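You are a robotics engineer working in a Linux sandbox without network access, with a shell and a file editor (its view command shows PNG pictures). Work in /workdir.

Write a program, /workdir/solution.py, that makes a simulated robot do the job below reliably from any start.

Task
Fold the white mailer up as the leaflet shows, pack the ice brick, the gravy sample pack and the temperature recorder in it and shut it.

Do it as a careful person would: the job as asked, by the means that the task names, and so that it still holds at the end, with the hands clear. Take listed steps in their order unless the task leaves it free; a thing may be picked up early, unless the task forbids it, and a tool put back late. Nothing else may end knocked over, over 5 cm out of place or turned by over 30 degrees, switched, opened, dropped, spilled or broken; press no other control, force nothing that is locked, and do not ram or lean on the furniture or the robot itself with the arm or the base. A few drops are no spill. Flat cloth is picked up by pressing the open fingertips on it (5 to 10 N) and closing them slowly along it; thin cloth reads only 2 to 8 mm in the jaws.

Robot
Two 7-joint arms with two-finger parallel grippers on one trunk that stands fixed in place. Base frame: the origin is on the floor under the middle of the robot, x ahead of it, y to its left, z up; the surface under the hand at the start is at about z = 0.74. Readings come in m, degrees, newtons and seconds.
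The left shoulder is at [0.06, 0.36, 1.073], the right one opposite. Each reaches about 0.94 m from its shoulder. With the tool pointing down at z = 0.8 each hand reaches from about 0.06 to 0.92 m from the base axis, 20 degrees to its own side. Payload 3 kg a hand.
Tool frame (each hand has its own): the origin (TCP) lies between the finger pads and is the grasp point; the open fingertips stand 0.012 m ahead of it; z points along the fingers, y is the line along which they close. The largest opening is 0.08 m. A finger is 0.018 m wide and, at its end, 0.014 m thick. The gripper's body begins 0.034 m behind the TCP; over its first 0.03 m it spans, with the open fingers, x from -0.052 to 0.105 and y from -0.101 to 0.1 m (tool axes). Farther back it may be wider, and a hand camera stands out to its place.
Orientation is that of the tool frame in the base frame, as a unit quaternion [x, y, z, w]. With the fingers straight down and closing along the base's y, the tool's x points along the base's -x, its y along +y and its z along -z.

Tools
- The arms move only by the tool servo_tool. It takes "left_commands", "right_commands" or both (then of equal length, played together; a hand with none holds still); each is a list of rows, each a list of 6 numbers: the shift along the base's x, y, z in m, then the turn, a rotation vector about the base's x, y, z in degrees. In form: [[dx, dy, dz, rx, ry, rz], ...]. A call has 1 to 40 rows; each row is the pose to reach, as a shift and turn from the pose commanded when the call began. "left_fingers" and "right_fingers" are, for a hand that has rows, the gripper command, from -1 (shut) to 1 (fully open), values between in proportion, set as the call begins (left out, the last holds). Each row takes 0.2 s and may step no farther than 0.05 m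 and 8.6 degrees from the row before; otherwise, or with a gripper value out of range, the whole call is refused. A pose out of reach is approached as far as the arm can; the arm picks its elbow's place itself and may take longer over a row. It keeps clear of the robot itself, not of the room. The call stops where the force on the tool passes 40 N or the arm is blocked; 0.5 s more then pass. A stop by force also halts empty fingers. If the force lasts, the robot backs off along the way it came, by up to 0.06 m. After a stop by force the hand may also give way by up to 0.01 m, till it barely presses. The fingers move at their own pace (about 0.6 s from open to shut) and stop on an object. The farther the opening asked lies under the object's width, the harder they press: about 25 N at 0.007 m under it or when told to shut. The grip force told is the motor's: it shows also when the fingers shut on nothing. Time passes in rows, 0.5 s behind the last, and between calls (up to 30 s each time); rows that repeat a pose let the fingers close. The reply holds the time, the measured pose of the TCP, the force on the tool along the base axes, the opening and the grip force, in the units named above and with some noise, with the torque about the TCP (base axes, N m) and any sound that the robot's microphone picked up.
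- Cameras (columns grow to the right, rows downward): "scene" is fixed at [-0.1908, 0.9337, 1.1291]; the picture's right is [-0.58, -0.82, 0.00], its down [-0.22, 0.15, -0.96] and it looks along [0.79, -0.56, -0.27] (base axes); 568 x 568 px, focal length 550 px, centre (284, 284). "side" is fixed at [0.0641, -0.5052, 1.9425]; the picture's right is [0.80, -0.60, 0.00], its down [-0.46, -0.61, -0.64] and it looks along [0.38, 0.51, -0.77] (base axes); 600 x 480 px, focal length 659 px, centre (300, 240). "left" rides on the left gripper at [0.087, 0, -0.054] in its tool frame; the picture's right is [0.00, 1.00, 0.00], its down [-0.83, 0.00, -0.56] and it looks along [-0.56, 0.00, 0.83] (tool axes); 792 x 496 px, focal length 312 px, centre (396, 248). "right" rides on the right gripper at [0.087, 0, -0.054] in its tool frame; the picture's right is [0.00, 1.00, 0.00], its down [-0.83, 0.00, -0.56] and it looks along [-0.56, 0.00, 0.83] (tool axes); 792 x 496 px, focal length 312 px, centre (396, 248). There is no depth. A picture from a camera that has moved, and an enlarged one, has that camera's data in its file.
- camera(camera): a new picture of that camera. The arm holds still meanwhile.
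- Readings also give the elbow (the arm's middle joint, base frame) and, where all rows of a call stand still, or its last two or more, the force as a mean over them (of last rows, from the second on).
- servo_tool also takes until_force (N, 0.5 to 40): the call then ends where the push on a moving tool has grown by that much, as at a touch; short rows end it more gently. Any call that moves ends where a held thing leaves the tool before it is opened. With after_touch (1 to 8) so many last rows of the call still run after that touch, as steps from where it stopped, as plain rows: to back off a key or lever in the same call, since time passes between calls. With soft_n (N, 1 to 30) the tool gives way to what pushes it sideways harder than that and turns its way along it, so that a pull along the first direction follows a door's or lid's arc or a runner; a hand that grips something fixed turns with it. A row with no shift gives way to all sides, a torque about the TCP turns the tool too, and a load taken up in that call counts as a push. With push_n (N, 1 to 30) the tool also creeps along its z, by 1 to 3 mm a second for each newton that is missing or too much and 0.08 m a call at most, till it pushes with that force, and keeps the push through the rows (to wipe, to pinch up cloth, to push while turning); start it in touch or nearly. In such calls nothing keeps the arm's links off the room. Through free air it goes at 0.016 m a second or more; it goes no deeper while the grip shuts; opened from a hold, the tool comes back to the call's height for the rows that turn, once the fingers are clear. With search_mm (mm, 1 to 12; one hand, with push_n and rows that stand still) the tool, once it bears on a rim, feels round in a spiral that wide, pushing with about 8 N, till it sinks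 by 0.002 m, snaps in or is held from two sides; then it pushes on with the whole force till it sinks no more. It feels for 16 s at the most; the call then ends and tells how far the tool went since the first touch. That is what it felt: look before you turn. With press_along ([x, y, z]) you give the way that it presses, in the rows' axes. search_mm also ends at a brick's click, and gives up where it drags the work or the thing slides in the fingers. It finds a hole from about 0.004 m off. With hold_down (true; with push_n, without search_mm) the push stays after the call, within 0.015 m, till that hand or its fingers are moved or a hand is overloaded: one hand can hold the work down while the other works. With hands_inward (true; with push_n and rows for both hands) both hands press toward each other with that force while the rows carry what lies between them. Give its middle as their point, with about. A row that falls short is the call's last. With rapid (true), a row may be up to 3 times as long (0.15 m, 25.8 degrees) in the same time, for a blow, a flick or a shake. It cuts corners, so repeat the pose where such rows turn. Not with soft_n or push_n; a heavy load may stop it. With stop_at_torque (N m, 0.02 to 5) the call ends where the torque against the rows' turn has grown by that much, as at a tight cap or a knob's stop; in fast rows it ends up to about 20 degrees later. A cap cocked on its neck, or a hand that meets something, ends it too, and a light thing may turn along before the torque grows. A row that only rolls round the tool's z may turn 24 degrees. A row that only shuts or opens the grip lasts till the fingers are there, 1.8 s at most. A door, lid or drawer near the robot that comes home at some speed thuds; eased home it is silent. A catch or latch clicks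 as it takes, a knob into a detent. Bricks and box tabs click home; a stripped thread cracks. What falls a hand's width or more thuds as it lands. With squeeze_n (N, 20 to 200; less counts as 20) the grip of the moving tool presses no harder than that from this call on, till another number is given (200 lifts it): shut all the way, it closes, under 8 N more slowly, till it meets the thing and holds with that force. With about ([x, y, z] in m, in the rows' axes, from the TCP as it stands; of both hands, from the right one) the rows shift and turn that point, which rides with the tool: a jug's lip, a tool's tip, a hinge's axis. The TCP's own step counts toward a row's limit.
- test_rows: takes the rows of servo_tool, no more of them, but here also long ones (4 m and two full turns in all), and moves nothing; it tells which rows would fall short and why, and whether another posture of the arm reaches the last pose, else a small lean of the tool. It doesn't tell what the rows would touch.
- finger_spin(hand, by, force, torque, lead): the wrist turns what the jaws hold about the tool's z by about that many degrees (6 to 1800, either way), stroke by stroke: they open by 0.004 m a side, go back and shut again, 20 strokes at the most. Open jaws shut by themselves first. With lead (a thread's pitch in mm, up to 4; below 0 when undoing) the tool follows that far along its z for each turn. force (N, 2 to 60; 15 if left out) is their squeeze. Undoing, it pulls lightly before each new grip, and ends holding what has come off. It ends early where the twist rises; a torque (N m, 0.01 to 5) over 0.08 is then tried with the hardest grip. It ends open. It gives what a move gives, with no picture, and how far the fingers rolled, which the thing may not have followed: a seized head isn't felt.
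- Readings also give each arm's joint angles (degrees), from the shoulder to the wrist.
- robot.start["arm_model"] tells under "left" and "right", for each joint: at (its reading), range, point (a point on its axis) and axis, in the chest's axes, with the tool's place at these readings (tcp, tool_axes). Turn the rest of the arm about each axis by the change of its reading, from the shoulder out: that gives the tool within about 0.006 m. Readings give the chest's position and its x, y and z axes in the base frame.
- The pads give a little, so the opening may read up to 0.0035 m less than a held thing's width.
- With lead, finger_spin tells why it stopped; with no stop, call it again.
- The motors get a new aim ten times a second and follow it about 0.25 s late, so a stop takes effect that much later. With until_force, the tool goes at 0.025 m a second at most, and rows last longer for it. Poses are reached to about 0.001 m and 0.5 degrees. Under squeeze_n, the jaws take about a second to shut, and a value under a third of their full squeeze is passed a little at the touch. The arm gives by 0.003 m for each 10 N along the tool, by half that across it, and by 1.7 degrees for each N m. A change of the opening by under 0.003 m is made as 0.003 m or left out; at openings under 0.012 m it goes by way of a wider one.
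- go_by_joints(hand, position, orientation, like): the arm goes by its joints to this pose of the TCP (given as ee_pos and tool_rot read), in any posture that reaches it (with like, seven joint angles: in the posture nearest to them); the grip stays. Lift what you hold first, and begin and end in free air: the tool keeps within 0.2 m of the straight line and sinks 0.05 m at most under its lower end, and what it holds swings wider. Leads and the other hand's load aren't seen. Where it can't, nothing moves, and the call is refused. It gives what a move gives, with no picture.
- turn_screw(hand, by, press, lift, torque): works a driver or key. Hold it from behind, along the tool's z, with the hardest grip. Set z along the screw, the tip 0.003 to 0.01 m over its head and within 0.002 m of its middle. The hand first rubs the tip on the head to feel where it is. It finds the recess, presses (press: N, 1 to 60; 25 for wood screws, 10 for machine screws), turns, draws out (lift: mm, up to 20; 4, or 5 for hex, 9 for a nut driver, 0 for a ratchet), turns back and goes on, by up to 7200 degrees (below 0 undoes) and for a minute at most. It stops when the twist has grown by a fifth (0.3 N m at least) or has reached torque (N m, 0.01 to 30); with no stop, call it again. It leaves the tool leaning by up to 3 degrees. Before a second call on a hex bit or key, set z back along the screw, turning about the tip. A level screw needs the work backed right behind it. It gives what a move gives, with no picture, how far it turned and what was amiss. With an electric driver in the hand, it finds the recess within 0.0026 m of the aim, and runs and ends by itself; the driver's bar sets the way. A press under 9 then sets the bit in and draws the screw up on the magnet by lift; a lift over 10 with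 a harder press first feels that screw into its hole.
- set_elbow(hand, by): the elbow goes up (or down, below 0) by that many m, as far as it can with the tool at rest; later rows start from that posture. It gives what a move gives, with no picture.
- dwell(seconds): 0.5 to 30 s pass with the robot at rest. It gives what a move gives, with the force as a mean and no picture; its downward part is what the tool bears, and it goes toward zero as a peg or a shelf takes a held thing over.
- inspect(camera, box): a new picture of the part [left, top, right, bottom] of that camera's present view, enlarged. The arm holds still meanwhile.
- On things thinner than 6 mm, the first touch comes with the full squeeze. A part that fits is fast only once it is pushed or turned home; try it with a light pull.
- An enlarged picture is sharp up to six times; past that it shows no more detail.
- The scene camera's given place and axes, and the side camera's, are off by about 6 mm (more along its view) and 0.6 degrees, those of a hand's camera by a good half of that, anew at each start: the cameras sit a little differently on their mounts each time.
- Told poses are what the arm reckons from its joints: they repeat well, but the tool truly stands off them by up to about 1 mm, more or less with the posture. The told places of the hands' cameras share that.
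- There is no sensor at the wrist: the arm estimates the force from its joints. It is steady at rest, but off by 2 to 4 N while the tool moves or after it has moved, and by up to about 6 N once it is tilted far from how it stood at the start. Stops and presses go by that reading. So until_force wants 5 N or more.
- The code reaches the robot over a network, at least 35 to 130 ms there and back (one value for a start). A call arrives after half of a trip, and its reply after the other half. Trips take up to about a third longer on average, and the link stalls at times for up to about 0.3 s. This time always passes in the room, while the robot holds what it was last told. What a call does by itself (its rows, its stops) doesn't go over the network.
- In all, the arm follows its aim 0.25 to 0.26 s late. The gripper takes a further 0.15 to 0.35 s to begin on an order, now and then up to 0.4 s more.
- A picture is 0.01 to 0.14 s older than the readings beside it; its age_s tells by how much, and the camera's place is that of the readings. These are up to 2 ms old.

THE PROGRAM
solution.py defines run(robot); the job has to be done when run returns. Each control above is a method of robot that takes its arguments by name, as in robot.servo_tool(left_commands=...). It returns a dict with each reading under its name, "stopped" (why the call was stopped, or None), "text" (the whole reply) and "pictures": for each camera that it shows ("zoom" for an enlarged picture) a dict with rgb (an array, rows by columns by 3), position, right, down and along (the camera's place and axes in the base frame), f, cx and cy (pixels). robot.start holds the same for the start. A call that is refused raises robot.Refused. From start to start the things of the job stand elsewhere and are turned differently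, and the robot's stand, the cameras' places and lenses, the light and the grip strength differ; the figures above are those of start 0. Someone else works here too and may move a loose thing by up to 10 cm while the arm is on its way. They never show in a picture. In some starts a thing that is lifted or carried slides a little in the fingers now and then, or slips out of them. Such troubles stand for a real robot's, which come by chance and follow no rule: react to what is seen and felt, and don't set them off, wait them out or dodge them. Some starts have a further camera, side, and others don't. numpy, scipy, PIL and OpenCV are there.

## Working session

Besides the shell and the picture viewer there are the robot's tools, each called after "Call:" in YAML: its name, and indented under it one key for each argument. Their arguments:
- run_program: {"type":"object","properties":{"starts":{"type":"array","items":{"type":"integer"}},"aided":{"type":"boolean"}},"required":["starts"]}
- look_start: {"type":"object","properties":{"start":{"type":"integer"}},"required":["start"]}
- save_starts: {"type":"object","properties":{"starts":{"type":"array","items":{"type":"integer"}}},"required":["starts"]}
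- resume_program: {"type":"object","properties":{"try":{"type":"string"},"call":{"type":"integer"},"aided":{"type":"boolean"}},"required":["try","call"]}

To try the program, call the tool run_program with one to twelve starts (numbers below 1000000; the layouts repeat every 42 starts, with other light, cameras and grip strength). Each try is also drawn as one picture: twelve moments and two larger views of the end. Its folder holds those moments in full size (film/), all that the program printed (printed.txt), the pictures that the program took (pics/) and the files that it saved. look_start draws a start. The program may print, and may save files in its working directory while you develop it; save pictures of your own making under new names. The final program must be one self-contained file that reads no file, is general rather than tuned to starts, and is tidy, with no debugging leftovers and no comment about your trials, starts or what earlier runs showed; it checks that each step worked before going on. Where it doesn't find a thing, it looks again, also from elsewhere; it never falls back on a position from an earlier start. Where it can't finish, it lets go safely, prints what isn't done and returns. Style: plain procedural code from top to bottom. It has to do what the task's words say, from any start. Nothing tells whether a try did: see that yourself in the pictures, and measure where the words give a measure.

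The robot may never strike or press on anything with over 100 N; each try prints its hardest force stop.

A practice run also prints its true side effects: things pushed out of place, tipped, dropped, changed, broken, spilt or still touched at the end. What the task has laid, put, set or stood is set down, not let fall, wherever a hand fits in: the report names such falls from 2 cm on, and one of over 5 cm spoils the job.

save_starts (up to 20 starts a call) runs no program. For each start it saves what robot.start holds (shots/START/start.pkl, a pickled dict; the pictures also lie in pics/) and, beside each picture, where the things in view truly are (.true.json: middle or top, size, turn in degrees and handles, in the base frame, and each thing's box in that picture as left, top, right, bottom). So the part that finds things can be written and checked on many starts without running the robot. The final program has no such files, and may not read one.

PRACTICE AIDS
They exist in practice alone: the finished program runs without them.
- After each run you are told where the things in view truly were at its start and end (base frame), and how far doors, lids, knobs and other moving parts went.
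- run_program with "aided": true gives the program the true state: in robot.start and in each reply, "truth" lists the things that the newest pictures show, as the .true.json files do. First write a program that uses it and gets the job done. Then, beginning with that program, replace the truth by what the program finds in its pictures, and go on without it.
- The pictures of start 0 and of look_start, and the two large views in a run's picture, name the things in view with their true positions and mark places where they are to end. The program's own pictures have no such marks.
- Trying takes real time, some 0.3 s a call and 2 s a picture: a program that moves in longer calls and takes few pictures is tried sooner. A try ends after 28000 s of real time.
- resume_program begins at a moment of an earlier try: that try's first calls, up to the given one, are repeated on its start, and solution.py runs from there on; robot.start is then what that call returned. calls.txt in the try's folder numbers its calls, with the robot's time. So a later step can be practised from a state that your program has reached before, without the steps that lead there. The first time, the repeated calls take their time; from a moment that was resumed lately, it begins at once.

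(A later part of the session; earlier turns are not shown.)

```bash
cd /workdir; sed -n 720,1130p dev/sol.py
```

```text
        whole = (red - blue > 0.24) & (red - green > 0.07)
    return telling & ~view.hidden, whole & ~view.hidden


def fit_outline(view, pixels, size):
    """Fits a block that lies on the table to a patch. Returns its [x, y, yaw] and the misfit in mm."""
    hull = cv2.convexHull(pixels.astype(np.float32))[:, 0]
    middle, sides, angle = cv2.minAreaRect(on_level(view, hull, size[2] / 2).astype(np.float32))
    directions = np.array([unit(a) for a in range(0, 360, 10)]).T
    corners = np.array([(x, y, z) for x in (-0.5, 0.5) for y in (-0.5, 0.5) for z in (0, 1)]) * (size - [2, 2, 0])

    def errors(x):
        block = np.c_[x[:2] + turned(corners[:, :2], x[2]), TABLE + corners[:, 2]]
        return (project(view, block) @ directions).max(0) - (hull @ directions).max(0)

    fit = least_squares(errors, V(*middle, angle + 90 * (sides[0] < sides[1])))
    distance = np.linalg.norm(V(*fit.x[:2], TABLE) - view.position)
    return fit.x, np.sqrt(np.mean(fit.fun ** 2)) * distance / view.focal


def fit_item(view, name):
    """Where an item lies on the table in a picture, or None."""
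    telling, whole = item_colours(view, name)
    rows, columns = np.nonzero(whole)
    pixels = np.c_[columns, rows].astype(float)
    if name == GRAVY:
        for shift in ((0, 0), (3, 3), (-3, 3), (3, -3), (-3, -3)):
            pixels = pixels[first_hits(view, pixels + shift, S.place, S.folds)[0] < 0]
        whole = np.zeros_like(whole)
        whole[pixels[:, 1].astype(int), pixels[:, 0].astype(int)] = True
    whole = cv2.morphologyEx(cv2.morphologyEx(whole.astype(np.uint8), cv2.MORPH_CLOSE, np.ones((3, 3))),
                             cv2.MORPH_OPEN, np.ones((3, 3)))
    labels = cv2.connectedComponents(whole)[1]
    best, least = None, 5.0
    for label in 1 + np.flatnonzero(np.bincount(labels.ravel())[1:] > 150):
        told = telling[labels == label].sum() >= 8
        if told or name == GRAVY:       # label down, the gravy pack is plain white and known by its shape alone
            item, misfit = fit_outline(view, np.argwhere(labels == label)[:, ::-1], SIZE[name])
            misfit += 0 if told else 2.5
            if misfit < least and 200 < item[0] < 1000 and abs(item[1]) < 550:
                best, least = item, misfit
    return best


def find_item(name, first=None):
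    """Looks for an item from a first pose, then from higher up, then over the whole table."""
    S.items.pop(name, None)
    for q in ([] if first is None else [first, raised(first, 300)]) + OVERVIEWS:
        go(RIGHT, [raised(S.pose[RIGHT], q[2] - TABLE), raised(q, S.pose[RIGHT][2] - TABLE), q], 80, rest=1)
        item = fit_item(take_picture(RIGHT), name)
        if item is not None:
            S.items[name] = item
            return q is first
    raise Setback(f'the {name} is not to be found')


def measure_table(view):
    """Finds the table's front and right edges and the near corner of the leaflet's stand."""
    xs, ys = np.arange(200, 900, 4), np.arange(-560, 560, 4)
    pixels = project(view, table_grid(xs, ys))
    white = sample(view.white, pixels)
    brown = np.abs(white) < 0.11
    S.table_corner = V(xs[np.argmax(brown[:, (ys > -270) & (ys < -60)].mean(1) > 0.6)],
                       ys[np.argmax(brown[(xs > 420) & (xs < 700)].mean(0) > 0.6)])
    card = first_hits(view, pixels.reshape(-1, 2), S.place, S.folds)[0].reshape(white.shape) >= 0
    foreign = (white > 0.15) & ~cv2.dilate(card.astype(np.uint8), np.ones((7, 7))).astype(bool) & (xs[:, None] > 560) & (ys > 150)
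    rows, columns = np.nonzero(cv2.morphologyEx(foreign.astype(np.uint8), cv2.MORPH_OPEN, np.ones((4, 4))))
    S.leaflet = V(xs[rows.min()], ys[columns.min()]) - 8 if len(rows) else V(xs[-1], ys[-1])


def survey():
    """Finds the blank, the items, the table's edges and the leaflet, and calibrates the cameras on the blank."""
    for overview in OVERVIEWS:
        move({LEFT: [HOME[LEFT]], RIGHT: [overview]}, {LEFT: 80, RIGHT: 80}, rest=1)
        views = [take_picture(RIGHT)]
        if fit_mailer(views[0], 210, 180):
            break
    else:
        raise Setback('the mailer is not to be found')
    S.place[2] = wrap(S.place[2])
    measure_table(views[0])
    for hand in (LEFT, RIGHT):
        near = V(max(S.place[0] - 110, 400), S.place[1] + 50 if hand == LEFT else min(S.place[1] - 50, 150), TABLE + 300, 0, 0, 0)
        for q in (near, above(hand)):
            visit(hand, q)
            views.append(take_picture(hand))
        go_home(LEFT)
    if not calibrate(views):
        raise Setback('the pictures of the blank disagree')
    S.items = {name: item for name in SIZE if (item := fit_item(views[0], name)) is not None}
    return True


# ---------------------------------------------------------------- handling the items

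def item_corners(name, item):
    return item[:2] + turned([(x, y) for x in (-0.5, 0.5) for y in (-0.5, 0.5)] * SIZE[name][:2], item[2])


def grasp_pose(name):
    """The fingers astride an item's upper half; near the end of the arm's reach the wrist leans to the shoulder."""
    yaw = wrap(2 * S.items[name][2], 60) / 2
    x, y = S.items[name][:2] - OFF_CENTRE * unit(yaw)
    inward = SHOULDER[RIGHT] - (x, y)
    lean = np.clip((np.linalg.norm(inward) - 770) / 4, 0, 25) * V(-inward[1], inward[0]) / np.linalg.norm(inward)
    q = V(x, y, TABLE + SIZE[name][2] - 9 + 0.35 * np.linalg.norm(lean), yaw, *lean)
    q[:3] -= rotation(q).apply([0, 0, TIP])
    return q


def check_held(name):
    if abs(opening(RIGHT) - SIZE[name][1]) > 5:
        S.job[RIGHT] = None
        raise Setback(f'the {name} is not in the fingers')


def pick(name):
    """Takes an item across its width and lifts it just over the others."""
    if name not in S.items:
        find_item(name)
    for _ in range(4):
        hover = grasp_pose(name) + V(0, 0, 75, 0, 0, 0)
        if find_item(name, hover) and np.linalg.norm(grasp_pose(name)[:2] - hover[:2]) < 20:
            break
    q = grasp_pose(name)
    go(RIGHT, q + V(0, 0, 22, 0, 0, 0), step=20)
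    if not go(RIGHT, q, step=4, until_force=12):
        raise Setback(f'the fingers met something over the {name}')
    jaws(RIGHT, SIZE[name][1] - 8)
    S.job[RIGHT] = name
    del S.items[name]
    check_held(name)
    go(RIGHT, q + V(0, 0, 28, 0, 0, 0), step=12)
    check_held(name)


def set_down():
    """Lowers the held item onto the table beside the mailer, and lets go of it."""
    name, q = S.job[RIGHT], S.pose[RIGHT]
    check_held(name)
    if q[2] > TABLE + 60 or (S.locked and (np.abs(in_mailer(q)) < 130).all()):
        q = pose(RIGHT, -20, -240, 112, 180)
        go(RIGHT, [raised(S.pose[RIGHT], 112), q, q + offset(0, 0, -65)], step=20)
    go(RIGHT, V(*q[:2], TABLE + SIZE[name][2] - 9 + TIP, *q[3:]), step=4, until_force=7)
    check_held(name)
    jaws(RIGHT, min(SIZE[name][1] + 12, 80))
    S.job[RIGHT], S.items[name] = None, V(*(q[:2] + OFF_CENTRE * unit(q[3])), q[3])
    go(RIGHT, S.pose[RIGHT] + V(0, 0, 70, 0, 0, 0), step=20)


def work_edge():
    """The y up to which the blank and the hands sweep the table."""
    places = route(S.place, off_leaflet(CREASE_PLACE)) + route(off_leaflet(CREASE_PLACE), push_place())
    return min(-205, min(rim_points(place, S.folds)[0][:, 1].min() for place in places) - 15)


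def in_the_way(name, edge):
    return item_corners(name, S.items[name])[:, 1].max() > edge or grasp_pose(name)[4:].any()


def move_aside(name, edge):
    """Lays an item, lengthwise, on a free spot near the table's right edge."""
    y = max(S.table_corner[1] + 40, edge - 45)
    xs = np.arange(max(S.table_corner[0] + 75, 380), 790, 10)
    if S.job[RIGHT] != name:
        pick(name)
    room = [min([135] + [np.linalg.norm(item[:2] - (x, y)) for item in S.items.values()]) for x in xs]
    x = xs[np.argmax(room - 0.01 * xs)]
    # The item rolls upright between the pads, but keeps the hand's lean about the line along which they close.
    pitch = turned(S.pose[RIGHT][4:], -S.pose[RIGHT][3])[1]
    go(RIGHT, V(x, y, S.pose[RIGHT][2], 0, 0, pitch), step=30)
    set_down()
    S.aside.add(name)
    return True


def clear_table():
    edge = work_edge()
    go_home(LEFT)
    for name in SIZE:
        if name not in S.items:
            find_item(name)
    for name in sorted(SIZE, key=lambda n: S.items[n][1]):
        if name not in S.aside and in_the_way(name, edge):
            achieve(move_aside, None, name, edge)
    return True


def pack(name):
    """Brings an item over the right wall and lowers it along the lid, as deep as the hand goes in."""
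    x, y = BERTH[name][:2] - (OFF_CENTRE, 0)
    if name not in S.items:
        with suppress(Setback):
            find_item(name)
    if name not in S.items or in_mailer(S.items[name])[1] > -228:       # by the wall the hand has no room
        stand_tray(min(S.place[1] + 110, 250))
    pick(name)
    if S.pose[RIGHT][4:].any():
        move_aside(name, -205)
        pick(name)
    go(RIGHT, pose(RIGHT, x - 24, -290, S.pose[RIGHT][2] - TABLE, 180), step=30)
    check_held(name)
    go(RIGHT, [pose(RIGHT, x + dx, b, 112, 180) for dx, b in ((-24, -275), (-24, -165), (-4, -125), (-4, y))], step=30)
    check_held(name)
    go(RIGHT, pose(RIGHT, x, y, 106, 180), step=8)
    depth = max(39, BERTH[name][2] + SIZE[name][2] - 9 + TIP + 1)
    for _ in range(3):
        if go(RIGHT, pose(RIGHT, x, y, depth, 180), step=5, until_force=8):
            break
    if S.pose[RIGHT][2] + 9 - TIP > TABLE + WALL - 4:
        raise Setback(f'the {name} does not go in')
    if name == ICE:         # only against the back wall does it leave room for the tuck flap
        go(RIGHT, S.pose[RIGHT] + offset(5, 0), step=1.5, rest=2)
    check_held(name)
    jaws(RIGHT, SIZE[name][1] + 9)
    S.job[RIGHT] = None
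    S.berthed.add(name)
    go(RIGHT, [S.pose[RIGHT] + offset(-5, 0, 5), raised(S.pose[RIGHT] + offset(-15, 0), 130)], step=20)
    go(RIGHT, pose(RIGHT, -20, -275, 150, 180))


def is_packed(name):
    """Whether the item's colour shows inside the walls, and none of it over them. The gravy pack may lie label down."""
    view = look(RIGHT, pose(RIGHT, -15, -20, 290, -90))
    rows, columns = np.nonzero(item_colours(view, name)[0])
    points = np.abs(turned(on_level(view, np.c_[columns, rows], BERTH[name][2] + SIZE[name][2]) - S.place[:2], -S.place[2]))
    inside, near = (points < (62, 92)).all(1).sum(), (points < (90, 110)).all(1).sum()
    return inside > 0.9 * near if near > 150 else name == GRAVY and name in S.berthed


# ---------------------------------------------------------------- holding and moving the mailer

def front_grip(hand, fold=88.0, flip=0.0, lift=0.7, push=0.0):
    """The pose of the hand that pinches the front wall, with that wall folded and the floor flipped up about the back crease."""
    dx, y, height, twist = S.grip
    direction = 180 - flip - fold
    x, z = V(HALF_FLOOR, HALF_CARD) + (2 * HALF_FLOOR - push) * unit(180 - flip) + height * unit(direction)
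    return pose(hand, x + dx, y, z + lift, 90 * SIGN[hand] + twist, 90 - direction, 0)


def update_grip(hand):
    """Notes how the mailer, as last seen, sits in the hand."""
    miss = S.pose[hand] - front_grip(hand)
    S.grip = S.grip + V(*turned(miss[:2], -S.place[2]), 0, wrap(miss[3]))


def pinches_card(hand):
    return 1.2 < opening(hand) < 5


def pinch_front(hand):
    """Takes the front wall near the hand's own end of it, from the other hand if that has it, and stands it upright."""
    other, k = OTHER[hand], SIGN[hand]
    taking_over = S.job[other] == 'front'
    if not taking_over:
        look(hand)
    fold = 88 if taking_over else np.clip(S.folds['front'] + 16, 60, 88)
    # A wall that leans more than the hand is caught farther from its crease.
    grip, S.grip = S.grip, V(0, FRONT_GRIP * k, 58.5 - 0.28 * (fold - S.folds['front']), 0)
    q = front_grip(hand, fold, lift=0)
    inward = offset(0, -16 * k * taking_over)       # takes the camera down inside a raised side wall
    over = q + V(*rotation(q).apply([0, 0, -45]), 0, 0, 0) + inward
    if taking_over:
        go(hand, raised(over, 200) + offset(-20, 90 * k))
    travel(hand, over, 40 if taking_over else 80, 130 if taking_over else 170)
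    go(hand, [q + inward, q], step=12)
    jaws(hand, 0)
    if not pinches_card(hand):
        S.grip = grip
        raise Setback('the fingers missed the front wall')
    S.job[hand] = 'front'
    S.grip[2] += measured(hand)[2] - q[2]
    if taking_over:
        release_front(other)
        go_home(other)
    go(hand, front_grip(hand, lift=0), step=4)
    go(hand, front_grip(hand, lift=-2), step=0.7, rest=3)
    S.grip[2] = measured(hand)[2] - TABLE - HALF_CARD
    go(hand, front_grip(hand))
    S.folds['front'] = 88
    S.unsure = S.unsure - {'front'} | {'back'}


def release_front(*hands):
    """Lets go of the front wall. A dip toward the crease wipes off card that clings to a pad."""
    for hand in hands:
        if S.job[hand] == 'front':
            if S.job[OTHER[hand]] is None:
                go_home(OTHER[hand])
            S.job[hand] = None
            jaws(hand, 40 if S.locked or S.job[OTHER[hand]] else 80)
            if S.job[OTHER[hand]] != 'front':
                expect(front=88 if S.locked else 62)
                go(hand, S.pose[hand] + V(*rotation(S.pose[hand]).apply([0, 0, 8]), 0, 0, 0), step=2, rest=2)
            go(hand, S.pose[hand] + offset(0, 0, 110), step=25)


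def off_leaflet(place, more=()):
    """The place, shifted as far as the mailer and some more points of its frame need to clear the leaflet's stand."""
    points = np.r_[rim_points(place, S.folds)[0][:, :2], place[:2] + turned(np.reshape(more, (-1, 2)), place[2])]
    return place - V(1, 1, 0) * max((points - S.leaflet).min(1).max() + 20, 0)


def push_place():
    return off_leaflet(PUSH_PLACE, [(0, 330), (100, 250), (-100, 250)])


def route(start, goal):
    count = int(max(abs(goal[2] - start[2]) / 6, np.linalg.norm(goal[:2] - start[:2]) / 25)) + 2
    return [off_leaflet(place) for place in np.linspace(start, goal, count)]


def carry(hand, goal):
    """Drags the mailer to a place by its front wall, which is lifted a little."""
    way = [front_grip(hand, lift=8)]
    for place in route(S.place, goal):
        S.place = place
        way.append(front_grip(hand, lift=8))
    expect(back=S.folds['back'])
    go(hand, way, step=25, turn=6)
    if abs(elbow_error(hand)) <= 75:
        mind_posture(hand)
    go(hand, front_grip(hand), step=4)


def hold_front(hand, goal):
    """Has a hand pinch the front wall at its own end, with the mailer at the goal."""
    other = OTHER[hand]
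    for _ in range(6):
        if S.job[hand] != 'front':
            pinch_front(hand)
        if np.linalg.norm(S.place[:2] - goal[:2]) > 12 or abs(S.place[2] - goal[2]) > 3:
            go_home(other)
            carry(hand, goal)
        sound = pinches_card(hand) and abs(elbow_error(hand)) < 40
        if sound and S.unsure:
            look(other)
        if not sound or abs(S.grip[1] - FRONT_GRIP * SIGN[hand]) > 12 or abs(S.grip[0]) > 5:
            release_front(hand)
        elif np.linalg.norm(S.place[:2] - goal[:2]) <= 12 and abs(S.place[2] - goal[2]) <= 3:
            return
    raise Setback('the mailer does not stay in the fingers')


def hold_side(hand):
    """Has a hand pinch its side wall near the front."""
    if S.job[hand] != 'side':
        def grip(z, out):
            return pose(hand, -44, (95 + out) * SIGN[hand], z, 180)

        release_side(OTHER[hand])
        look(hand)
        go(hand, grip(300, 120))
        go(hand, [grip(130, 120), grip(100, 18)], 60)
        go(hand, [grip(56, 18), grip(56, 0)], step=12)
        jaws(hand, 0)
        S.job[hand] = 'side'
        if not 7 < opening(hand) < 12:
            raise Setback('the fingers missed the side wall')


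def release_side(hand):
    if S.job[hand] == 'side':
        S.job[hand], k = None, SIGN[hand]
        jaws(hand, 60)
        go(hand, [S.pose[hand] + offset(x, y * k, z) for x, y, z in ((0, 18, 0), (0, 18, 45), (-40, 60, 60), (-40, 170, 110))], step=25)
        visit(hand, above(hand))


# ---------------------------------------------------------------- front and back wall

def front_edge(hand, fold, depth, lean, over, y=0.0, radial=True):
    """The fingertips' inner edge that deep under the front wall's edge, and pushed `over` past it toward the crease."""
    c, s = unit(fold)
    r, z = V(68.8 * c + HALF_CARD * s, HALF_CARD + 68.8 * s - HALF_CARD * c) - over * (V(c, s) if radial else V(1, 0))
    r, z = V(r, z) - depth * V(np.sin(np.radians(lean)), 1)
    # A slight lean to the side lets a single corner slide on the table.
    return pose(hand, -HALF_FLOOR - r, y, z + 0.7, 180, np.hypot(lean, 1.2), 180 + np.degrees(np.arctan2(1.2, lean)), (-9, 0, TIP))


def front_face(hand, fold, lean, y):
    c, s = unit(fold)
    return pose(hand, -HALF_FLOOR - 55.8 * c - HALF_CARD * s, y, HALF_CARD + 55.8 * s - HALF_CARD * c, 180, lean, 180, (-9, 0, TIP))


def raise_front():
    """Chooses the hand that lifts the front wall and its lean, and the X, camera side and lean of the one that holds."""
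    look(RIGHT)
    backhand, forehand, left_lifts = (RIGHT, 25, 38, 180, 38), (RIGHT, 30, 28, 0, 21), (LEFT, 15, 28, 0, 21)
    plans = ([left_lifts, backhand] if S.place[2] < -38 else [backhand, forehand, left_lifts] if S.place[2] < 50
             else [forehand, backhand, left_lifts])

    def feasible(worker, most, x, camera, holder_lean):
        return (can_reach(OTHER[worker], [pose(OTHER[worker], x, 0, 15, camera, holder_lean, 0)])
                and can_reach(worker, [front_edge(worker, 0, 0, 1.2, -7), front_face(worker, 110, most, 0)]))

    plans = [plan for plan in plans if plan not in S.out_of_reach] or plans
    plan = next((plan for plan in plans if feasible(*plan)), plans[0])
    try:
        lift_front(*plan)
    except OutOfReach:
        S.out_of_reach.add(plan)
        raise


def curl_front(hand):
    """Feels for the table and the front wall's edge, and lifts that by friction, so that it stays a little way up."""
    def edge(fold, depth, over):
        return front_edge(hand, fold, depth, 1.2, over) + V(0, 0, table, 0, 0, 0)

    table = 0.0
```

```bash
cd /workdir; sed -n 1130,1589p dev/sol.py
```

```text
    table = 0.0
    go(hand, edge(0, -5, -7), 40, step=10, rest=1)
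    go(hand, edge(0, 1.6, -7), step=1.2, rest=2)
    table = (measured(hand) - edge(0, 0, -7))[2]
    for over in (6.3, 7.3, 8.3):
        go(hand, [edge(0, 0.4, -7), edge(0, 0.4, 5)], step=1.5, rest=1)
        S.place = S.place + offset(np.clip(in_mailer(measured(hand))[0] - in_mailer(edge(0, 0, 0))[0], -3, 3), 0)[:3]
        go(hand, [edge(a, 0.4 + 0.02 * a, over + 0.02 * a) for a in (0, 0, 1.2, 2.5, 4, 6.5, 9, 12, 15, 18, 21, 24, 27)], rest=5)
        held_up = np.linalg.norm((measured(hand) - S.pose[hand])[:3]) > 3
        go(hand, edge(26, 0.7, -20), step=4)
        if held_up:
            return table
        go(hand, edge(0, -4, -9), step=10)
        go(hand, edge(0, 0, -7), step=1.2)
    raise Setback('the front wall slips off the fingers')


def lift_front(worker, most, x, camera, holder_lean):
    """One hand holds the floor down. The other starts the front wall, then gets under it and folds it over."""
    def edge(fold, depth, over):
        return front_edge(worker, fold, depth, lean(fold), over, y, False) + V(0, 0, table, 0, 0, 0)

    def lean(fold):
        return 1.2 + most * np.interp(fold, (start, 70, 110), (0, 0.7, 1))

    holder = OTHER[worker]
    ready, high = raised(front_edge(worker, 0, 0, 1.2, -30), 50), pose(holder, x + 60, 0, 160, camera, holder_lean, 0)
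    under_forearm = [ready + offset(0, -260, 150), ready + offset(0, -180), ready]
    way_in = under_forearm if camera == 180 else [raised(ready, 250), ready]
    y = 48 * SIGN[worker] if camera == 180 else 0      # passes the holding hand's camera
    go_home(worker)
    with suppress(OutOfReach):
        go(holder, high)
    press(holder, x, 0, camera, holder_lean, 0, 29, preload=7)
    go(worker, way_in, 80, rest=1)
    check_unmoved(worker)
    start, table = S.folds['front'], 0.0
    expect(front=62)
    if start < 5:
        start, table = 6, curl_front(worker)
    go(worker, edge(start, 0, -25) + offset(0, 0, 15), 40, step=15)
    go(worker, [edge(start, 1.7, -9), edge(start, 5.7, -6)], step=3)
    way = [edge(start, 5.7, over) for over in np.linspace(-5, 4, 6)]
    way += [edge(a, np.interp(a, (40, 70), (5.7, 13)), np.interp(a, (40, 70), (4, 0))) for a in np.linspace(start, 70, 17)]
    go(worker, way + [front_face(worker, a, lean(a), y) for a in range(75, 111, 5)], rest=2)
    dwell(6)
    go(worker, [front_face(worker, a, lean(a), y) for a in range(110, 60, -10)])
    go(worker, ready, step=15)
    go(worker, way_in[::-1] + [HOME[worker]])
    unpress(holder)
    with suppress(OutOfReach):
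        go(holder, high)
    go_home(holder)
    go_home(worker)


def front_is_up():
    look(RIGHT)
    return S.folds['front'] > 45


def crease_back():
    """With the lid held down, flips the floor up by its front wall; laid back, the floor raises the back wall."""
    def flipped(flip):
        return front_grip(LEFT, np.interp(flip, (0, 15, 30, 45, 60, 75, 90, 100), (102, 97, 85, 70, 55, 38, 23, 15)), flip, 0,
                          np.interp(flip, (0, 15, 45, 90), (0, 1.5, 2, 1.5)))

    if np.linalg.norm(spot(-75, FRONT_GRIP, 0)[:2] - SHOULDER[LEFT]) < 410:       # too near for the left wrist
        hold_front(RIGHT, off_leaflet(CREASE_PLACE))
        release_front(RIGHT)
    hold_front(LEFT, off_leaflet(CREASE_PLACE))
    press(RIGHT, 225, 0, -50, 22, -50, 26, preload=2)
    expect(back=58, lid=0)
    flips = np.linspace(0, 100, 21)
    with suppress(Setback):         # however far the floor got, it is laid down again
        go(LEFT, [front_grip(LEFT, fold) for fold in (93, 98, 102)] + [flipped(a) for a in flips], step=10, turn=5, rest=2)
        dwell(6)
    if not pinches_card(LEFT):
        raise Setback('the front wall slipped out of the fingers')
    flip = min(flips, key=lambda a: np.linalg.norm((flipped(a) - S.pose[LEFT])[:3]))
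    go(LEFT, [flipped(a) for a in np.arange(flip, min(flip, 65) - 1, -5)], step=15, rest=2)
    unpress(RIGHT)
    go(RIGHT, [S.pose[RIGHT] + offset(80, -60, 40), HOME[RIGHT]])
    down = [a for a in (*range(60, 9, -5), 6, 3, 1.5, 0) if a <= flip]
    go(LEFT, [front_grip(LEFT, np.interp(a, (0, 65), (88, 50)), a) for a in down], step=15, rest=2)


def back_is_creased():
    look(RIGHT)
    return S.folds['back'] > 25


def fold_back():
    """With a side wall held down, pushes the back wall over till its ears give way, and holds it there."""
    def pushing(fold):
        q = pose(RIGHT, 0, 0, 0, 180, 90 - np.clip(fold - 63, 2, 84), 0)
        return touching(q, 'back', HALF_FLOOR + np.interp(fold, (65, 118), (165, 56)), 40, {'back': fold}, 50)

    hold_front(LEFT, push_place())
    go_home(RIGHT)
    go(LEFT, [front_grip(LEFT, fold) for fold in (95, 102, 108)], rest=2)
    dwell(5)
    go(LEFT, [front_grip(LEFT, fold) for fold in (95, 86, 78, 72)])
    release_front(LEFT)
    press(LEFT, 0, 205, 90, 15, 90, 20, height=230)
    expect(back=S.folds['back'])
    look(RIGHT)
    start = min(S.folds['back'] - 6, 80)
    depth = 22.5 + 4 * min(S.back_pushes, 2)
    S.back_pushes += 1
    expect(**{'back': 91, 'lid': 0, 'left back ear': -24, 'right back ear': -24})
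    go(RIGHT, raised(pushing(start) + offset(75, -170), 250), 50)
    go(RIGHT, [pushing(start) + offset(75, -30, 30), pushing(start) + offset(30, 0), pushing(start)], step=25)
    go(RIGHT, [pushing(a) for a in np.linspace(start, 138, 19)], step=12, rest=1)
    go(RIGHT, pushing(138) + offset(-0.3 * depth, 0, -depth), step=1.5, rest=3)
    dwell(15)
    go(RIGHT, [pushing(a) for a in np.linspace(138, 75, 10)], step=12)
    go(RIGHT, [S.pose[RIGHT] + offset(70, 0), S.pose[RIGHT] + offset(70, -120, 130)], step=25)
    unpress(LEFT)
    go_home(LEFT)


def back_is_up():
    look(RIGHT)
    return S.folds['back'] > 83


# ---------------------------------------------------------------- ears and side walls

def swing_ear(hand, wall):
    """Turns one ear in with the shut fingertips."""
    k, end, name = SIGN[hand], 1 if wall == 'back' else -1, f'{hand} {wall} ear'
    q = level(hand, 90 * k - 12 * k * end, 74)

    def at(fold, off=0.0):
        a, b = (touching(q, name, end * x, 133 * k, {name: fold}, off=off) for x in (90, 110))
        return a + (b - a) * (TABLE + 47.5 - a[2]) / (b[2] - a[2])

    start, out = min(0, S.folds[name]), offset(0, 50 * k, 5)
    go(hand, [at(start, 14) + out, at(start, 14)], 0, step=25)
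    go(hand, [at(a) for a in np.linspace(start, 95, 10)], step=10, rest=5)
    go(hand, [at(a) for a in np.linspace(95, 50, 4)] + [at(50) + out], step=15)


def fold_ears(hand):
    """Turns both ears of a side in, then drives the open fingers between them to fold them far over."""
    k = SIGN[hand]
    hold_front(OTHER[hand], SIDE_PLACE[hand])
    go(hand, [level(hand, 90 * k, 74, 0, 260 * k, 160), level(hand, 90 * k, 74, 0, 220 * k, 60)])
    S.unsure |= {'back', f'{hand} back ear', f'{hand} front ear'}
    for wall in ('back', 'front'):
        if S.folds[f'{hand} {wall} ear'] < 40:
            swing_ear(hand, wall)
    expect(**{f'{hand} back ear': 82, f'{hand} front ear': 86})
    go(hand, level(hand, 90 * k, 74, 0, 160 * k, 42), 56, step=25, rest=2)
    go(hand, level(hand, 90 * k, 74, 0, 73.3 * k, 42), step=7, rest=1)
    dwell(15)
    go(hand, [level(hand, 90 * k, 74, 0, 170 * k, 42), level(hand, 90 * k, 74, 0, 230 * k, 120)], step=15)


def ears_are_in(hand):
    look(hand, beside(hand))
    return min(S.folds[f'{hand} back ear'], S.folds[f'{hand} front ear']) > 70


def raise_side(hand):
    """The holding hand tips the mailer so that one finger gets under the side; that finger folds it up and over."""
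    other, k = OTHER[hand], SIGN[hand]

    def finger(y, z, lean=38.0):
        return pose(hand, -5, y * k, z, 180, lean, 90 * k, (0, 40 * k, TIP))

    def under(fold):
        return finger(*(V(SIDE_CREASE, HALF_CARD) + 122 * unit(fold) + HALF_CARD * unit(fold - 90)))

    def bending(fold):
        return finger(SIDE_CREASE + 2 - 50 * unit(fold)[1], 72 + 50 * unit(fold)[0] + 0.08 * fold, 38 + 0.2 * fold)

    def tipped(part):
        return swung(front_grip(other, flip=6 * part), spot(0, -SIDE_CREASE * k, 0), (6 * part * k, 0, 0))

    hold_front(other, SIDE_PLACE[hand])
    expect(**{'back': S.folds['back'], f'{hand} outer': 45, f'{hand} top': 23, f'{hand} inner': 2})
    go(hand, [finger(275, 220), finger(262, 100)], 80)
    move({hand: [finger(262, 60), finger(262, 20)], other: [tipped(0.5), tipped(1)]}, step=20)
    go(hand, finger(262, 13), step=3)
    go(hand, finger(221, 13), step=8)
    move({hand: [under(a) for a in (14, 21, 28)], other: [tipped(part) for part in (0.67, 0.33, 0)]}, step=15)
    go(hand, [under(a) for a in np.linspace(28, 90, 12)], step=12, rest=2)
    go(hand, [bending(a) for a in np.linspace(0, 60, 6)], step=12, rest=2)
    dwell(4)
    go(hand, [bending(30), bending(0), finger(130, 128), finger(175, 135), finger(240, 135)], step=15)


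def side_is_up(hand):
    look(hand)
    return S.folds[f'{hand} outer'] > 30


def nudge_back(hand):
    """Pushes the back wall upright by the tuck flap, so that its ear sinks into the side wall's pocket."""
    def at(fold, y=72):
        return touching(level(hand, 90 * SIGN[hand], 74), 'tuck', 280, y * SIGN[hand], {'back': fold})

    start = S.folds['back'] - 10
    go(hand, at(start, 220), 0, step=30)
    go(hand, [at(start, 160), at(start)], step=25)
    go(hand, [at(a) for a in np.linspace(start, 91, 6)], step=15, rest=3)
    go(hand, [at(a) for a in np.linspace(91, 80, 5)] + [at(78, 160)], step=10)
    go(hand, at(78, 240))


def roll_side(hand):
    """Rolls the inner wall down between the jaws, squeezes the double wall and presses it till its tabs click."""
    k = SIGN[hand]

    def astride(lean, z, gap=46.0, y=100.3):
        x = np.interp(y, (100.3, 115), (-9 if lean > 45 else -5, -18))      # keeps the hand off the tip of the lid's wing
        return pose(hand, x, y * k, z, 180, lean, 90 * k, (0, k * gap / 2, TIP))

    hold_front(OTHER[hand], SIDE_PLACE[hand])
    if S.folds['back'] < 86:
        nudge_back(hand)
    clicks = S.clicks
    expect(**{'back': 88, f'{hand} outer': 70, f'{hand} top': 60, f'{hand} inner': 60})
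    go(hand, [astride(52, 250, y=270), astride(52, 150, y=260), astride(52, 90, y=250), astride(52, 46, y=225)], 46, step=25)
    go(hand, [astride(52, z, y=y) for y, z in ((170, 46), (135, 50), (115, 54), (100.3, 56))], step=10, rest=1)
    go(hand, [astride(lean, z) for lean, z in ((40, 55), (28, 52), (15, 43), (0, 35))], step=5, turn=4, rest=1)
    go(hand, astride(0, 31, 34), 34, step=2, rest=3)
    go(hand, astride(0, 30, 26), 26, step=2, rest=3)
    go(hand, astride(0, 30, 14), 0, rest=5)
    for attempt in range(6):        # the tabs catch on the floor; each new bite takes them farther
        if opening(hand) > 9.8:
            dwell(0.5 + 2 * attempt)
        if opening(hand) > 9.8:
            go(hand, astride(0, 30, opening(hand)), opening(hand) + 8, rest=3)
            go(hand, astride(0, 30, 12), 0, rest=5)
    q = S.pose[hand].copy()
    q[:2] += 1.5 * (measured(hand) - q)[:2]
    q[2] = TABLE + 44
    for gap in (9.5, 9.0, 10, 9.3, 9.7, 0, 12, 9.5):
        if S.clicks < clicks + 2:
            go(hand, q, gap, rest=4)
            go(hand, q + offset(0, 0, -11), step=1.5, rest=3)
    go(hand, q, 40, rest=4)
    if S.clicks > clicks:
        go(hand, q + offset(0, 0, -13), step=2, rest=5)
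        S.locked.add(hand)
        bind({'back': 89.5, 'front': 89, f'{hand} top': 88, f'{hand} inner': 92, f'{hand} back ear': 90, f'{hand} front ear': 90})
        expect(**{f'{hand} outer': 90})
    go(hand, q + offset(-10, 0, 90), step=15)


def side_is_locked(hand):
    look(hand)
    return hand in S.locked and S.folds[f'{hand} outer'] > 83


def stand_tray(y=PACK_PLACE[1]):
    hand = RIGHT if S.job[RIGHT] == 'front' else LEFT
    hold_front(hand, V(min(PACK_PLACE[0], S.leaflet[0] - 230), y, PACK_PLACE[2]))
    release_front(hand)
    look(RIGHT)
    return True


def settle_contents():
    """Brings a tray that was moved off back, and tips it if the ice brick has to slide to the back wall."""
    if ICE not in S.berthed:
        hold_front(LEFT, V(S.place[0], *PACK_PLACE[1:]))
        go_home(RIGHT)
        go(LEFT, [front_grip(LEFT, flip=a) for a in np.linspace(0, 36, 19)], rest=8)
        go(LEFT, [front_grip(LEFT, flip=a) for a in np.linspace(36, 0, 19)], rest=2)
        if pinches_card(LEFT):
            S.berthed.add(ICE)
    if S.job[LEFT] or abs(S.place[1] - PACK_PLACE[1]) > 40:
        stand_tray()
    return ICE in S.berthed


# ---------------------------------------------------------------- the lid

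def fold_tuck():
    """With the left wall held, pinches the tuck flap from the side and turns it about its crease."""
    hold_side(LEFT)
    expect(back=S.folds['back'], lid=S.folds['lid'])
    look(RIGHT, beside(RIGHT))
    axes, origin = (a[INDEX['lid']] for a in panel_frames(S.place, S.folds))
    crease, upright = origin + axes @ V(242.7, -68, 0), S.folds['back'] + S.folds['lid'] - 90

    def at(fold, out=0.0):
        q = V(*(crease + V(0, 0, 47)), *level(RIGHT, -90, 90)[3:])
        return swung(q, crease, (0, -upright - fold, 0)) + offset(0, -out)

    start = S.folds['tuck']
    expect(tuck=57, lid=S.folds['lid'])
    go(RIGHT, [at(start, 150), at(start, 50)], 40, step=30)
    go(RIGHT, at(start), step=12)
    jaws(RIGHT, 0)
    if not pinches_card(RIGHT):
        raise Setback('the fingers missed the tuck flap')
    go(RIGHT, [at(a) for a in np.linspace(start, 98, 15)], rest=2)
    dwell(8)
    go(RIGHT, [at(a) for a in np.linspace(98, 62, 6)])
    jaws(RIGHT, 40)
    go(RIGHT, [at(62, 60), at(30, 130), at(0, 150)], step=20)


def tuck_is_folded():
    look(RIGHT, beside(RIGHT))
    return S.folds['tuck'] > 45


def fold_wing(hand):
    """With the far wall held, sweeps a wing in with the open jaws and squeezes it against the lid."""
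    k, name = SIGN[hand], f'{hand} wing'
    hold_side(OTHER[hand])
    expect(back=S.folds['back'], lid=S.folds['lid'])
    look(hand, beside(hand))
    back, lid = S.folds['back'], S.folds['back'] + S.folds['lid']
    lid_x = HALF_FLOOR + WALL * unit(back)[0] + 65 * unit(lid)[0] + HALF_CARD

    def astride(y, gap=44.0, dx=0.0, z=135.0):
        return level(hand, 90 * k, 82, lid_x + 2 - gap / 2 + dx, y * k, z)

    def sweeping(fold):
        r, (c, s) = 48 + 8 * fold / 90, unit(fold)
        return astride(87 + r * c + HALF_CARD * s, dx=56 - r * s)

    expect(**{name: 93, 'lid': S.folds['lid']})
    go(hand, [astride(215, dx=68, z=155), astride(135, dx=68)], 44, step=25)
    go(hand, [sweeping(a) for a in np.linspace(0, 90, 9)] + [astride(58)], step=8, rest=1)
    go(hand, astride(58, 19), 16, step=4, rest=4)
    dwell(15)
    go(hand, astride(58), 44, step=4, rest=4)
    go(hand, astride(190), step=15)


def wing_is_folded(hand):
    look(hand, beside(hand))
    return S.folds[f'{hand} wing'] > 85


def shut_lid():
    """The left hand backs the mailer. The right one takes the lid's corner between its jaws, which bends the
    tuck flap in, swings the lid down till the flap is behind the front wall, and presses it home."""
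    gap, tuck = 42.0, 113.0
    release_side(LEFT)
    release_side(RIGHT)
    expect(back=S.folds['back'], lid=S.folds['lid'])
    look(RIGHT)
    hinge = V(HALF_FLOOR, HALF_CARD) + WALL * unit(S.folds['back'])

    def backing(off):
        return touching(level(LEFT, 70, 74), 'back', HALF_FLOOR + 48, 66, {}, off=off)

    def on_lid(fold, reach, tilt):
        x, z = hinge + reach * unit(90 + fold) + HALF_CARD * unit(fold)
        return pose(RIGHT, x, 0, z, -90, tilt, 180, (0, -gap / 2, TIP))

    def corner(fold):
        """How far along the lid one finger lies while the other holds the flap at its angle, and the hand's tilt."""
        tilt = 0.55 * max(fold, 0)
        inset = np.linalg.solve(np.c_[unit(90 + fold), unit(90 + fold + tuck)], gap * unit(180 + tilt))[0]
        return LID + HALF_CARD * np.tan(np.radians(tuck / 2)) - inset, tilt

    visit(LEFT, beside(LEFT), 0)
    go(LEFT, [backing(25) + offset(0, 150, 40), backing(25) + offset(0, 90, 10), backing(15)], step=25)
    go(LEFT, backing(-1), step=4)
    start = S.folds['back'] + S.folds['lid'] - 90
    bind({'tuck': 89, 'left wing': 91, 'right wing': 91})
    expect(lid=90)
    if start < 70:
        reach, tilt = corner(start)
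        approach = [on_lid(start, reach, tilt) + offset(x, 0, z) for x, z in turned([(12, 75), (10, 50), (2, 20), (2, 0)], tilt)]
        travel(RIGHT, approach[0], gap, 265)
        go(RIGHT, approach[1:], step=8, rest=1)
        go(RIGHT, [on_lid(a, *corner(a)) for a in np.r_[np.linspace(start, 50, 11), np.linspace(51, 63, 10)]], step=10, rest=1)
        reach, tilt = corner(63)
        go(RIGHT, [on_lid(63 + 6 * t, reach, tilt * (1 - t)) for t in np.linspace(0, 1, 6)], step=10, rest=1)
    else:
        reach = corner(63)[0]
        travel(RIGHT, on_lid(66, reach, 0), gap, 200)
    go(RIGHT, [on_lid(a, reach, 0) for a in np.linspace(69, 90, 7)], step=8, rest=2)
    go(RIGHT, on_lid(94, reach, 0), step=2, rest=3)
    dwell(15)
    S.lid_gap = measured(RIGHT)[2] - on_lid(90, reach, 0)[2]
    go(RIGHT, [S.pose[RIGHT] + offset(0, 0, z) for z in (10, 60)], step=8)
    go(LEFT, [S.pose[LEFT] + offset(20, 0), S.pose[LEFT] + offset(20, 120, 40)], step=20)
    go_home(LEFT)


def stray_card(view):
    """How many square mm of white, such as a flap that missed the tray, show around the mailer's outline."""
    xs, ys = np.arange(-110, 111), np.arange(-150, 151)
    points = table_grid(xs, ys).reshape(-1, 3)
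    pixels = project(view, np.c_[S.place[:2] + turned(points[:, :2], S.place[2]), points[:, 2] + WALL])
    white, card = sample(view.white, pixels), first_hits(view, pixels, S.place, S.folds)[0] >= 0
    around = cv2.dilate(card.reshape(len(xs), len(ys)).astype(np.uint8), np.ones((11, 11))).ravel() == 0
    return (white[around] > 0.65 * np.nanmedian(white[card])).sum()


def lid_is_shut():
    view = look(RIGHT)
    return S.lid_gap < 1 and S.folds['lid'] > 80 and stray_card(view) < 400


# ---------------------------------------------------------------- the job

def achieve(act, check, *arguments):
    """Does a step till its check passes, five times at the most. A step without a check tells by itself."""
    for _ in range(5):
        for part in (act, check):
            try:
                if part and part(*arguments):
                    return
            except Setback as setback:
                print(f'Setback: {setback}')
                withdraw()
    raise Failure('five attempts failed')


def begin(robot):
    vars(S).update(
        robot=robot, reply=robot.start, pose=dict(HOME), job=dict.fromkeys(HANDS), clicks=0,
        mount={hand: np.zeros(6) for hand in HANDS}, brown={}, leaflet=None, table_corner=None, items={}, aside=set(),
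        place=V(510, 200, 0), folds=dict.fromkeys(PANELS, 0.0), unsure=set(), grip=None, locked=set(), bound=set(),
        easing=[V(0, 0, 30)], out_of_reach=set(), back_pushes=0, berthed=set(), lid_gap=np.inf)
    S.pose = {hand: measured(hand) for hand in HANDS}


def job_steps():
    steps = [('finding the things', survey, None),
             ('making room', clear_table, None),
             ('the front wall', raise_front, front_is_up),
             ('the back crease', crease_back, back_is_creased),
             ('the back wall', fold_back, back_is_up)]
    steps += [(f'the {hand} ears', fold_ears, ears_are_in, hand) for hand in (RIGHT, LEFT)]
    steps += [(f'the {hand} outer wall', raise_side, side_is_up, hand) for hand in (LEFT, RIGHT)]
    steps += [(f'the {hand} inner wall', roll_side, side_is_locked, hand) for hand in (RIGHT, LEFT)]
    steps += [('standing the tray for packing', stand_tray, None)]
    steps += [(f'packing the {name}', pack, is_packed, name) for name in SIZE]
    return steps + [('settling the contents', settle_contents, None),
                    ('the tuck flap', fold_tuck, tuck_is_folded),
                    ('the right wing', fold_wing, wing_is_folded, RIGHT),
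                    ('the left wing', fold_wing, wing_is_folded, LEFT),
                    ('shutting the lid', shut_lid, lid_is_shut)]


def run(robot):
    begin(robot)
    steps = job_steps()
    try:
        while steps:
            achieve(*steps[0][1:])
            steps.pop(0)
        print('The mailer is folded, packed and shut.')
    except (Failure, robot.Refused) as reason:
        print(f'Stopped: {reason}. Not done: {", ".join(step[0] for step in steps)}.')
    withdraw()
```

```bash
cd /workdir; cat dev/aid.py | head -120; cat dev/seg.sh; ls runs/088_start24 runs/088_start24/pics | head -60
```

```text
# ================================================================ DEV ONLY
import pickle, base64, sys, time, os, copy, traceback, zlib
np.set_printoptions(precision=1, suppress=True, linewidth=250)
LOG = open('log.txt', 'w')
def log(*a):
    print(*a, file=LOG); LOG.flush()
TN = {'front': 'front wall', 'back': 'back wall', 'lid': 'lid', 'tuck': 'tuck flap'}
for _h in HANDS:
    TN.update({f'{_h} outer': f'{_h} outer wall', f'{_h} top': f'{_h} wall top', f'{_h} inner': f'{_h} inner wall',
               f'{_h} back ear': f'{_h} back ear', f'{_h} front ear': f'{_h} front ear', f'{_h} wing': f'{_h} lid wing'})
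def short(n):
    w = n.split()
    return n if len(w) == 1 else w[0][0].upper() + ''.join(x[0] for x in w[1:])
D = SimpleNamespace(truth=None, t=0.0, k=0, n=0)
def where():
    f = sys._getframe(2); o = []
    while f and f.f_code.co_name not in ('achieve', '_achieve', 'run'):
        if f.f_code.co_name not in ('move', 'go', 'call', 'note', 'jaws', 'visit', 'travel', 'dwell'): o.append(f'{f.f_code.co_name}:{f.f_lineno}')
        f = f.f_back
    return '<'.join(o[:2])
class Proxy:
    def __init__(s, r): s.r = r; s.start = r.start; s.Refused = r.Refused
    def __getattr__(s, name):
        def call(**k):
            try: r = getattr(s.r, name)(**k)
            except s.r.Refused as e:
                log('  REFUSED', name, where(), e); raise
            D.n += 1; D.t = r.get('time_s', D.t)
            if 'truth' in r and name in ('camera', 'inspect'): D.truth = {t['name']: t for t in r['truth']}
            o = f'  #{D.n} {D.t:.0f}s {name[:5]} {where()}'
            if name == 'test_rows': o += ' ' + ('SHORT ' + r['text'][:200].replace('\n', ' ') if 'fall short' in r['text'] else 'ok')
            for h in HANDS:
                if f'{h}_commands' in k and name == 'servo_tool':
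                    p = 1000 * np.array(r[f'{h}_ee_pos'])
                    o += f" {h[0]}{len(k[f'{h}_commands'])} m{V(*in_mailer(p), p[2] - TABLE)} F{np.array(r[f'{h}_contact_force'])} g{1000 * r[f'{h}_finger_gap']:.1f}/{r[f'{h}_grip_force']:.0f} j{np.round(r[f'{h}_joint angles']).astype(int).tolist()}".replace(', ', ',')
            if name == 'dwell': o += ''.join(f" g{1000 * r[f'{h}_finger_gap']:.1f}" for h in HANDS)
            if name in ('set_elbow', 'go_by_joints'): o += f" {k['hand'][0]} {np.round(r[k['hand'] + '_joint angles']).astype(int).tolist()} e{1000 * np.array(r[k['hand'] + '_ee_pos']) - S.pose[k['hand']][:3]} {r['text'][:0]}"
            if r.get('stopped'): o += ' STOP ' + str(r['stopped'])[:150]
            for line in r['text'].split('\n'):
                if line.startswith('heard'): o += ' ' + line
                if 'out of reach' in line or 'keep clear' in line or 'fell short' in line: o += ' !! ' + line[:200]
            log(re.sub(r'\[ +', '[', re.sub(r' +', ' ', o)))
            return r
        return call
def true_state():
    if not D.truth or 'white mailer' not in D.truth: return None, {}
    m = D.truth['white mailer']
    return (V(1000 * m['centre'][0], 1000 * m['centre'][1], wrap(m['yaw'] + 90, S.place[2])),
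            {n: D.truth['white mailer ' + t]['now'] for n, t in TN.items() if 'white mailer ' + t in D.truth})
def state():
    d = {k: v for k, v in vars(S).items() if k != 'robot'}
    d['reply'] = {k: v for k, v in S.reply.items() if k not in ('pictures', 'truth', 'arm_model')}
    return copy.deepcopy(d)
def keep(kind, view, **more):
    os.makedirs('views', exist_ok=True)
    v = {k: x for k, x in vars(view).items() if k not in ('rgb', 'white', 'hidden')}
    pickle.dump(dict(view=v, S=state(), truth=D.truth, kind=kind, where=where(), **more), open(f'views/{D.n:04d}_{kind}.pkl', 'wb'))
def snap(tag, cam='scene', keys=None):
    r = S.robot.camera(camera=cam); place, folds = true_state()
    log('S', tag, None if place is None else place - S.place, ' '.join(f'{short(n)}={a:.1f}' for n, a in folds.items() if keys is None or short(n) in keys))
    return r
_fit_mailer = fit_mailer
def fit_mailer(view, *a):
    keep('mailer', view, args=a)
    names = set(S.unsure); before = dict(S.folds); p0 = S.place.copy(); t = time.time()
    ok = _fit_mailer(view, *a)
    place, folds = true_state()
    o = f'V {view.hand[0]} {"ok" if ok else "VISIONFAIL"} a{agreement(view, S.place, S.folds):.2f}/{len(edge_strengths(view, S.place, S.folds))} {time.time() - t:.0f}s at{S.place} moved{S.place - p0}'
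    if place is not None: o += f' err{S.place - place} tilt{D.truth["white mailer"]["tilt"]}'
    for n in PANELS:
        if n in names or (n in folds and abs(folds[n] - S.folds[n]) > 2.5):
            o += f' {short(n)}{"" if n in names else "?"}={S.folds[n]:.0f}' + (f'/{folds[n]:.0f}' if n in folds else '')
    log(re.sub(r'\[ +', '[', re.sub(r' +', ' ', o)))
    if not ok and place is not None and FALLBACK:
        S.place = place; S.folds.update(folds); S.unsure = set(); return True
    return ok
_fit_item = fit_item
def fit_item(view, name):
    keep('item_' + name[0], view, name=name)
    i = _fit_item(view, name); o = f'I {name} {i}'
    if D.truth and name in D.truth:
        t = D.truth[name]; tr = V(1000 * t['centre'][0], 1000 * t['centre'][1], t['yaw'])
        if i is None: o += f' true{tr} box{t.get("box")}'
        else: d = i - tr; d[2] = wrap(2 * d[2]) / 2; o += f' err{d}'
    log(o); return i
_calibrate = calibrate
def calibrate(views):
    for i, v in enumerate(views): keep(f'cal{i}', v)
    ok = _calibrate(views); place, _ = true_state()
    log('CAL', ok, S.place, None if place is None else S.place - place, {h: S.mount[h].round(2).tolist() for h in HANDS},
        round(float(min(agreement(v, S.place, S.folds) for v in views)), 2), 'table', S.table_corner, 'leaflet', S.leaflet)
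    return ok
_is_packed = is_packed
def is_packed(name):
    ok = _is_packed(name); o = f'P {name} {ok}'
    for n in SIZE:
        if D.truth and n in D.truth:
            t = D.truth[n]; c = 1000 * np.array(t['centre']); o += f' {n[0]}{V(*in_mailer(c), c[2] - TABLE, wrap(2 * (t["yaw"] - S.place[2])) / 2, t["tilt"])}'
    log(o); return ok
_withdraw = withdraw
def withdraw():
    e = sys.exc_info()[1]
    log('WITHDRAW', repr(e))
    if e is not None and STRICT and 'not in the fingers' not in str(e) and 'met something' not in str(e) and 'has moved' not in str(e):
        for c in ('scene', LEFT, RIGHT): S.robot.camera(camera=c)
        raise SystemExit
    _withdraw()
_achieve = achieve
def achieve(act, check, *args):
    if act is move_aside: return _achieve(act, check, *args)
    D.k += 1
    if D.k <= SKIP: return
    pickle.dump(dict(S=state(), k=D.k - 1, n=D.n, t=D.t), open(f'state_{D.k - 1:02d}.pkl', 'wb'))
    if D.k > LAST + 1: raise SystemExit
    log(f'== {D.k - 1} {act.__name__} {args} after call {D.n} t={D.t:.1f}')
    def checked(*a):
        ok = check(*a); log('CHECK', check.__name__, ok if ok else 'FAILED')
        if not ok and STRICT: raise SystemExit
#!/bin/bash
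# seg.sh RUN_startN fromcall tocall
awk -v a=$2 -v b=$3 '{ if (match($0,/^ #[0-9]+/)) n=substr($0,3,RLENGTH-2)+0; if (n>=a && n<=b) print }' /workdir/runs/$1/log.txt | grep -v ' camer ' | sed -E 's/ tilt0//; s/ moved\[[^]]*\]//; s/stopped in //; s/ servo / /; s/<[a-z_]+:[0-9]+//; s/the force on the tool //; s/ \(the readings.*//; s/approached as far as the arm can: //' | cut -c1-${W:-170}
runs/088_start24:
calls.txt
film
film.png
log.txt
pics
printed.txt
solution.py
state_00.pkl
state_01.pkl
state_02.pkl
views

runs/088_start24/pics:
000_left.json
000_left.png
000_right.json
000_right.png
000_scene.json
000_scene.png
000_side.json
000_side.png
002_right.json
002_right.png
005_left.json
005_left.png
007_left.json
007_left.png
014_right.json
014_right.png
016_right.json
016_right.png
019_right.json
019_right.png
032_right.json
032_right.png
045_right.json
045_right.png
059_right.json
059_right.png
062_right.json
062_right.png
077_right.json
077_right.png
102_right.json
102_right.png
104_right.json
104_right.png
133_right.json
133_right.png
135_right.json
135_right.png
158_right.json
158_right.png
160_right.json
160_right.png
174_right.json
174_right.png
176_right.json
176_right.png
```

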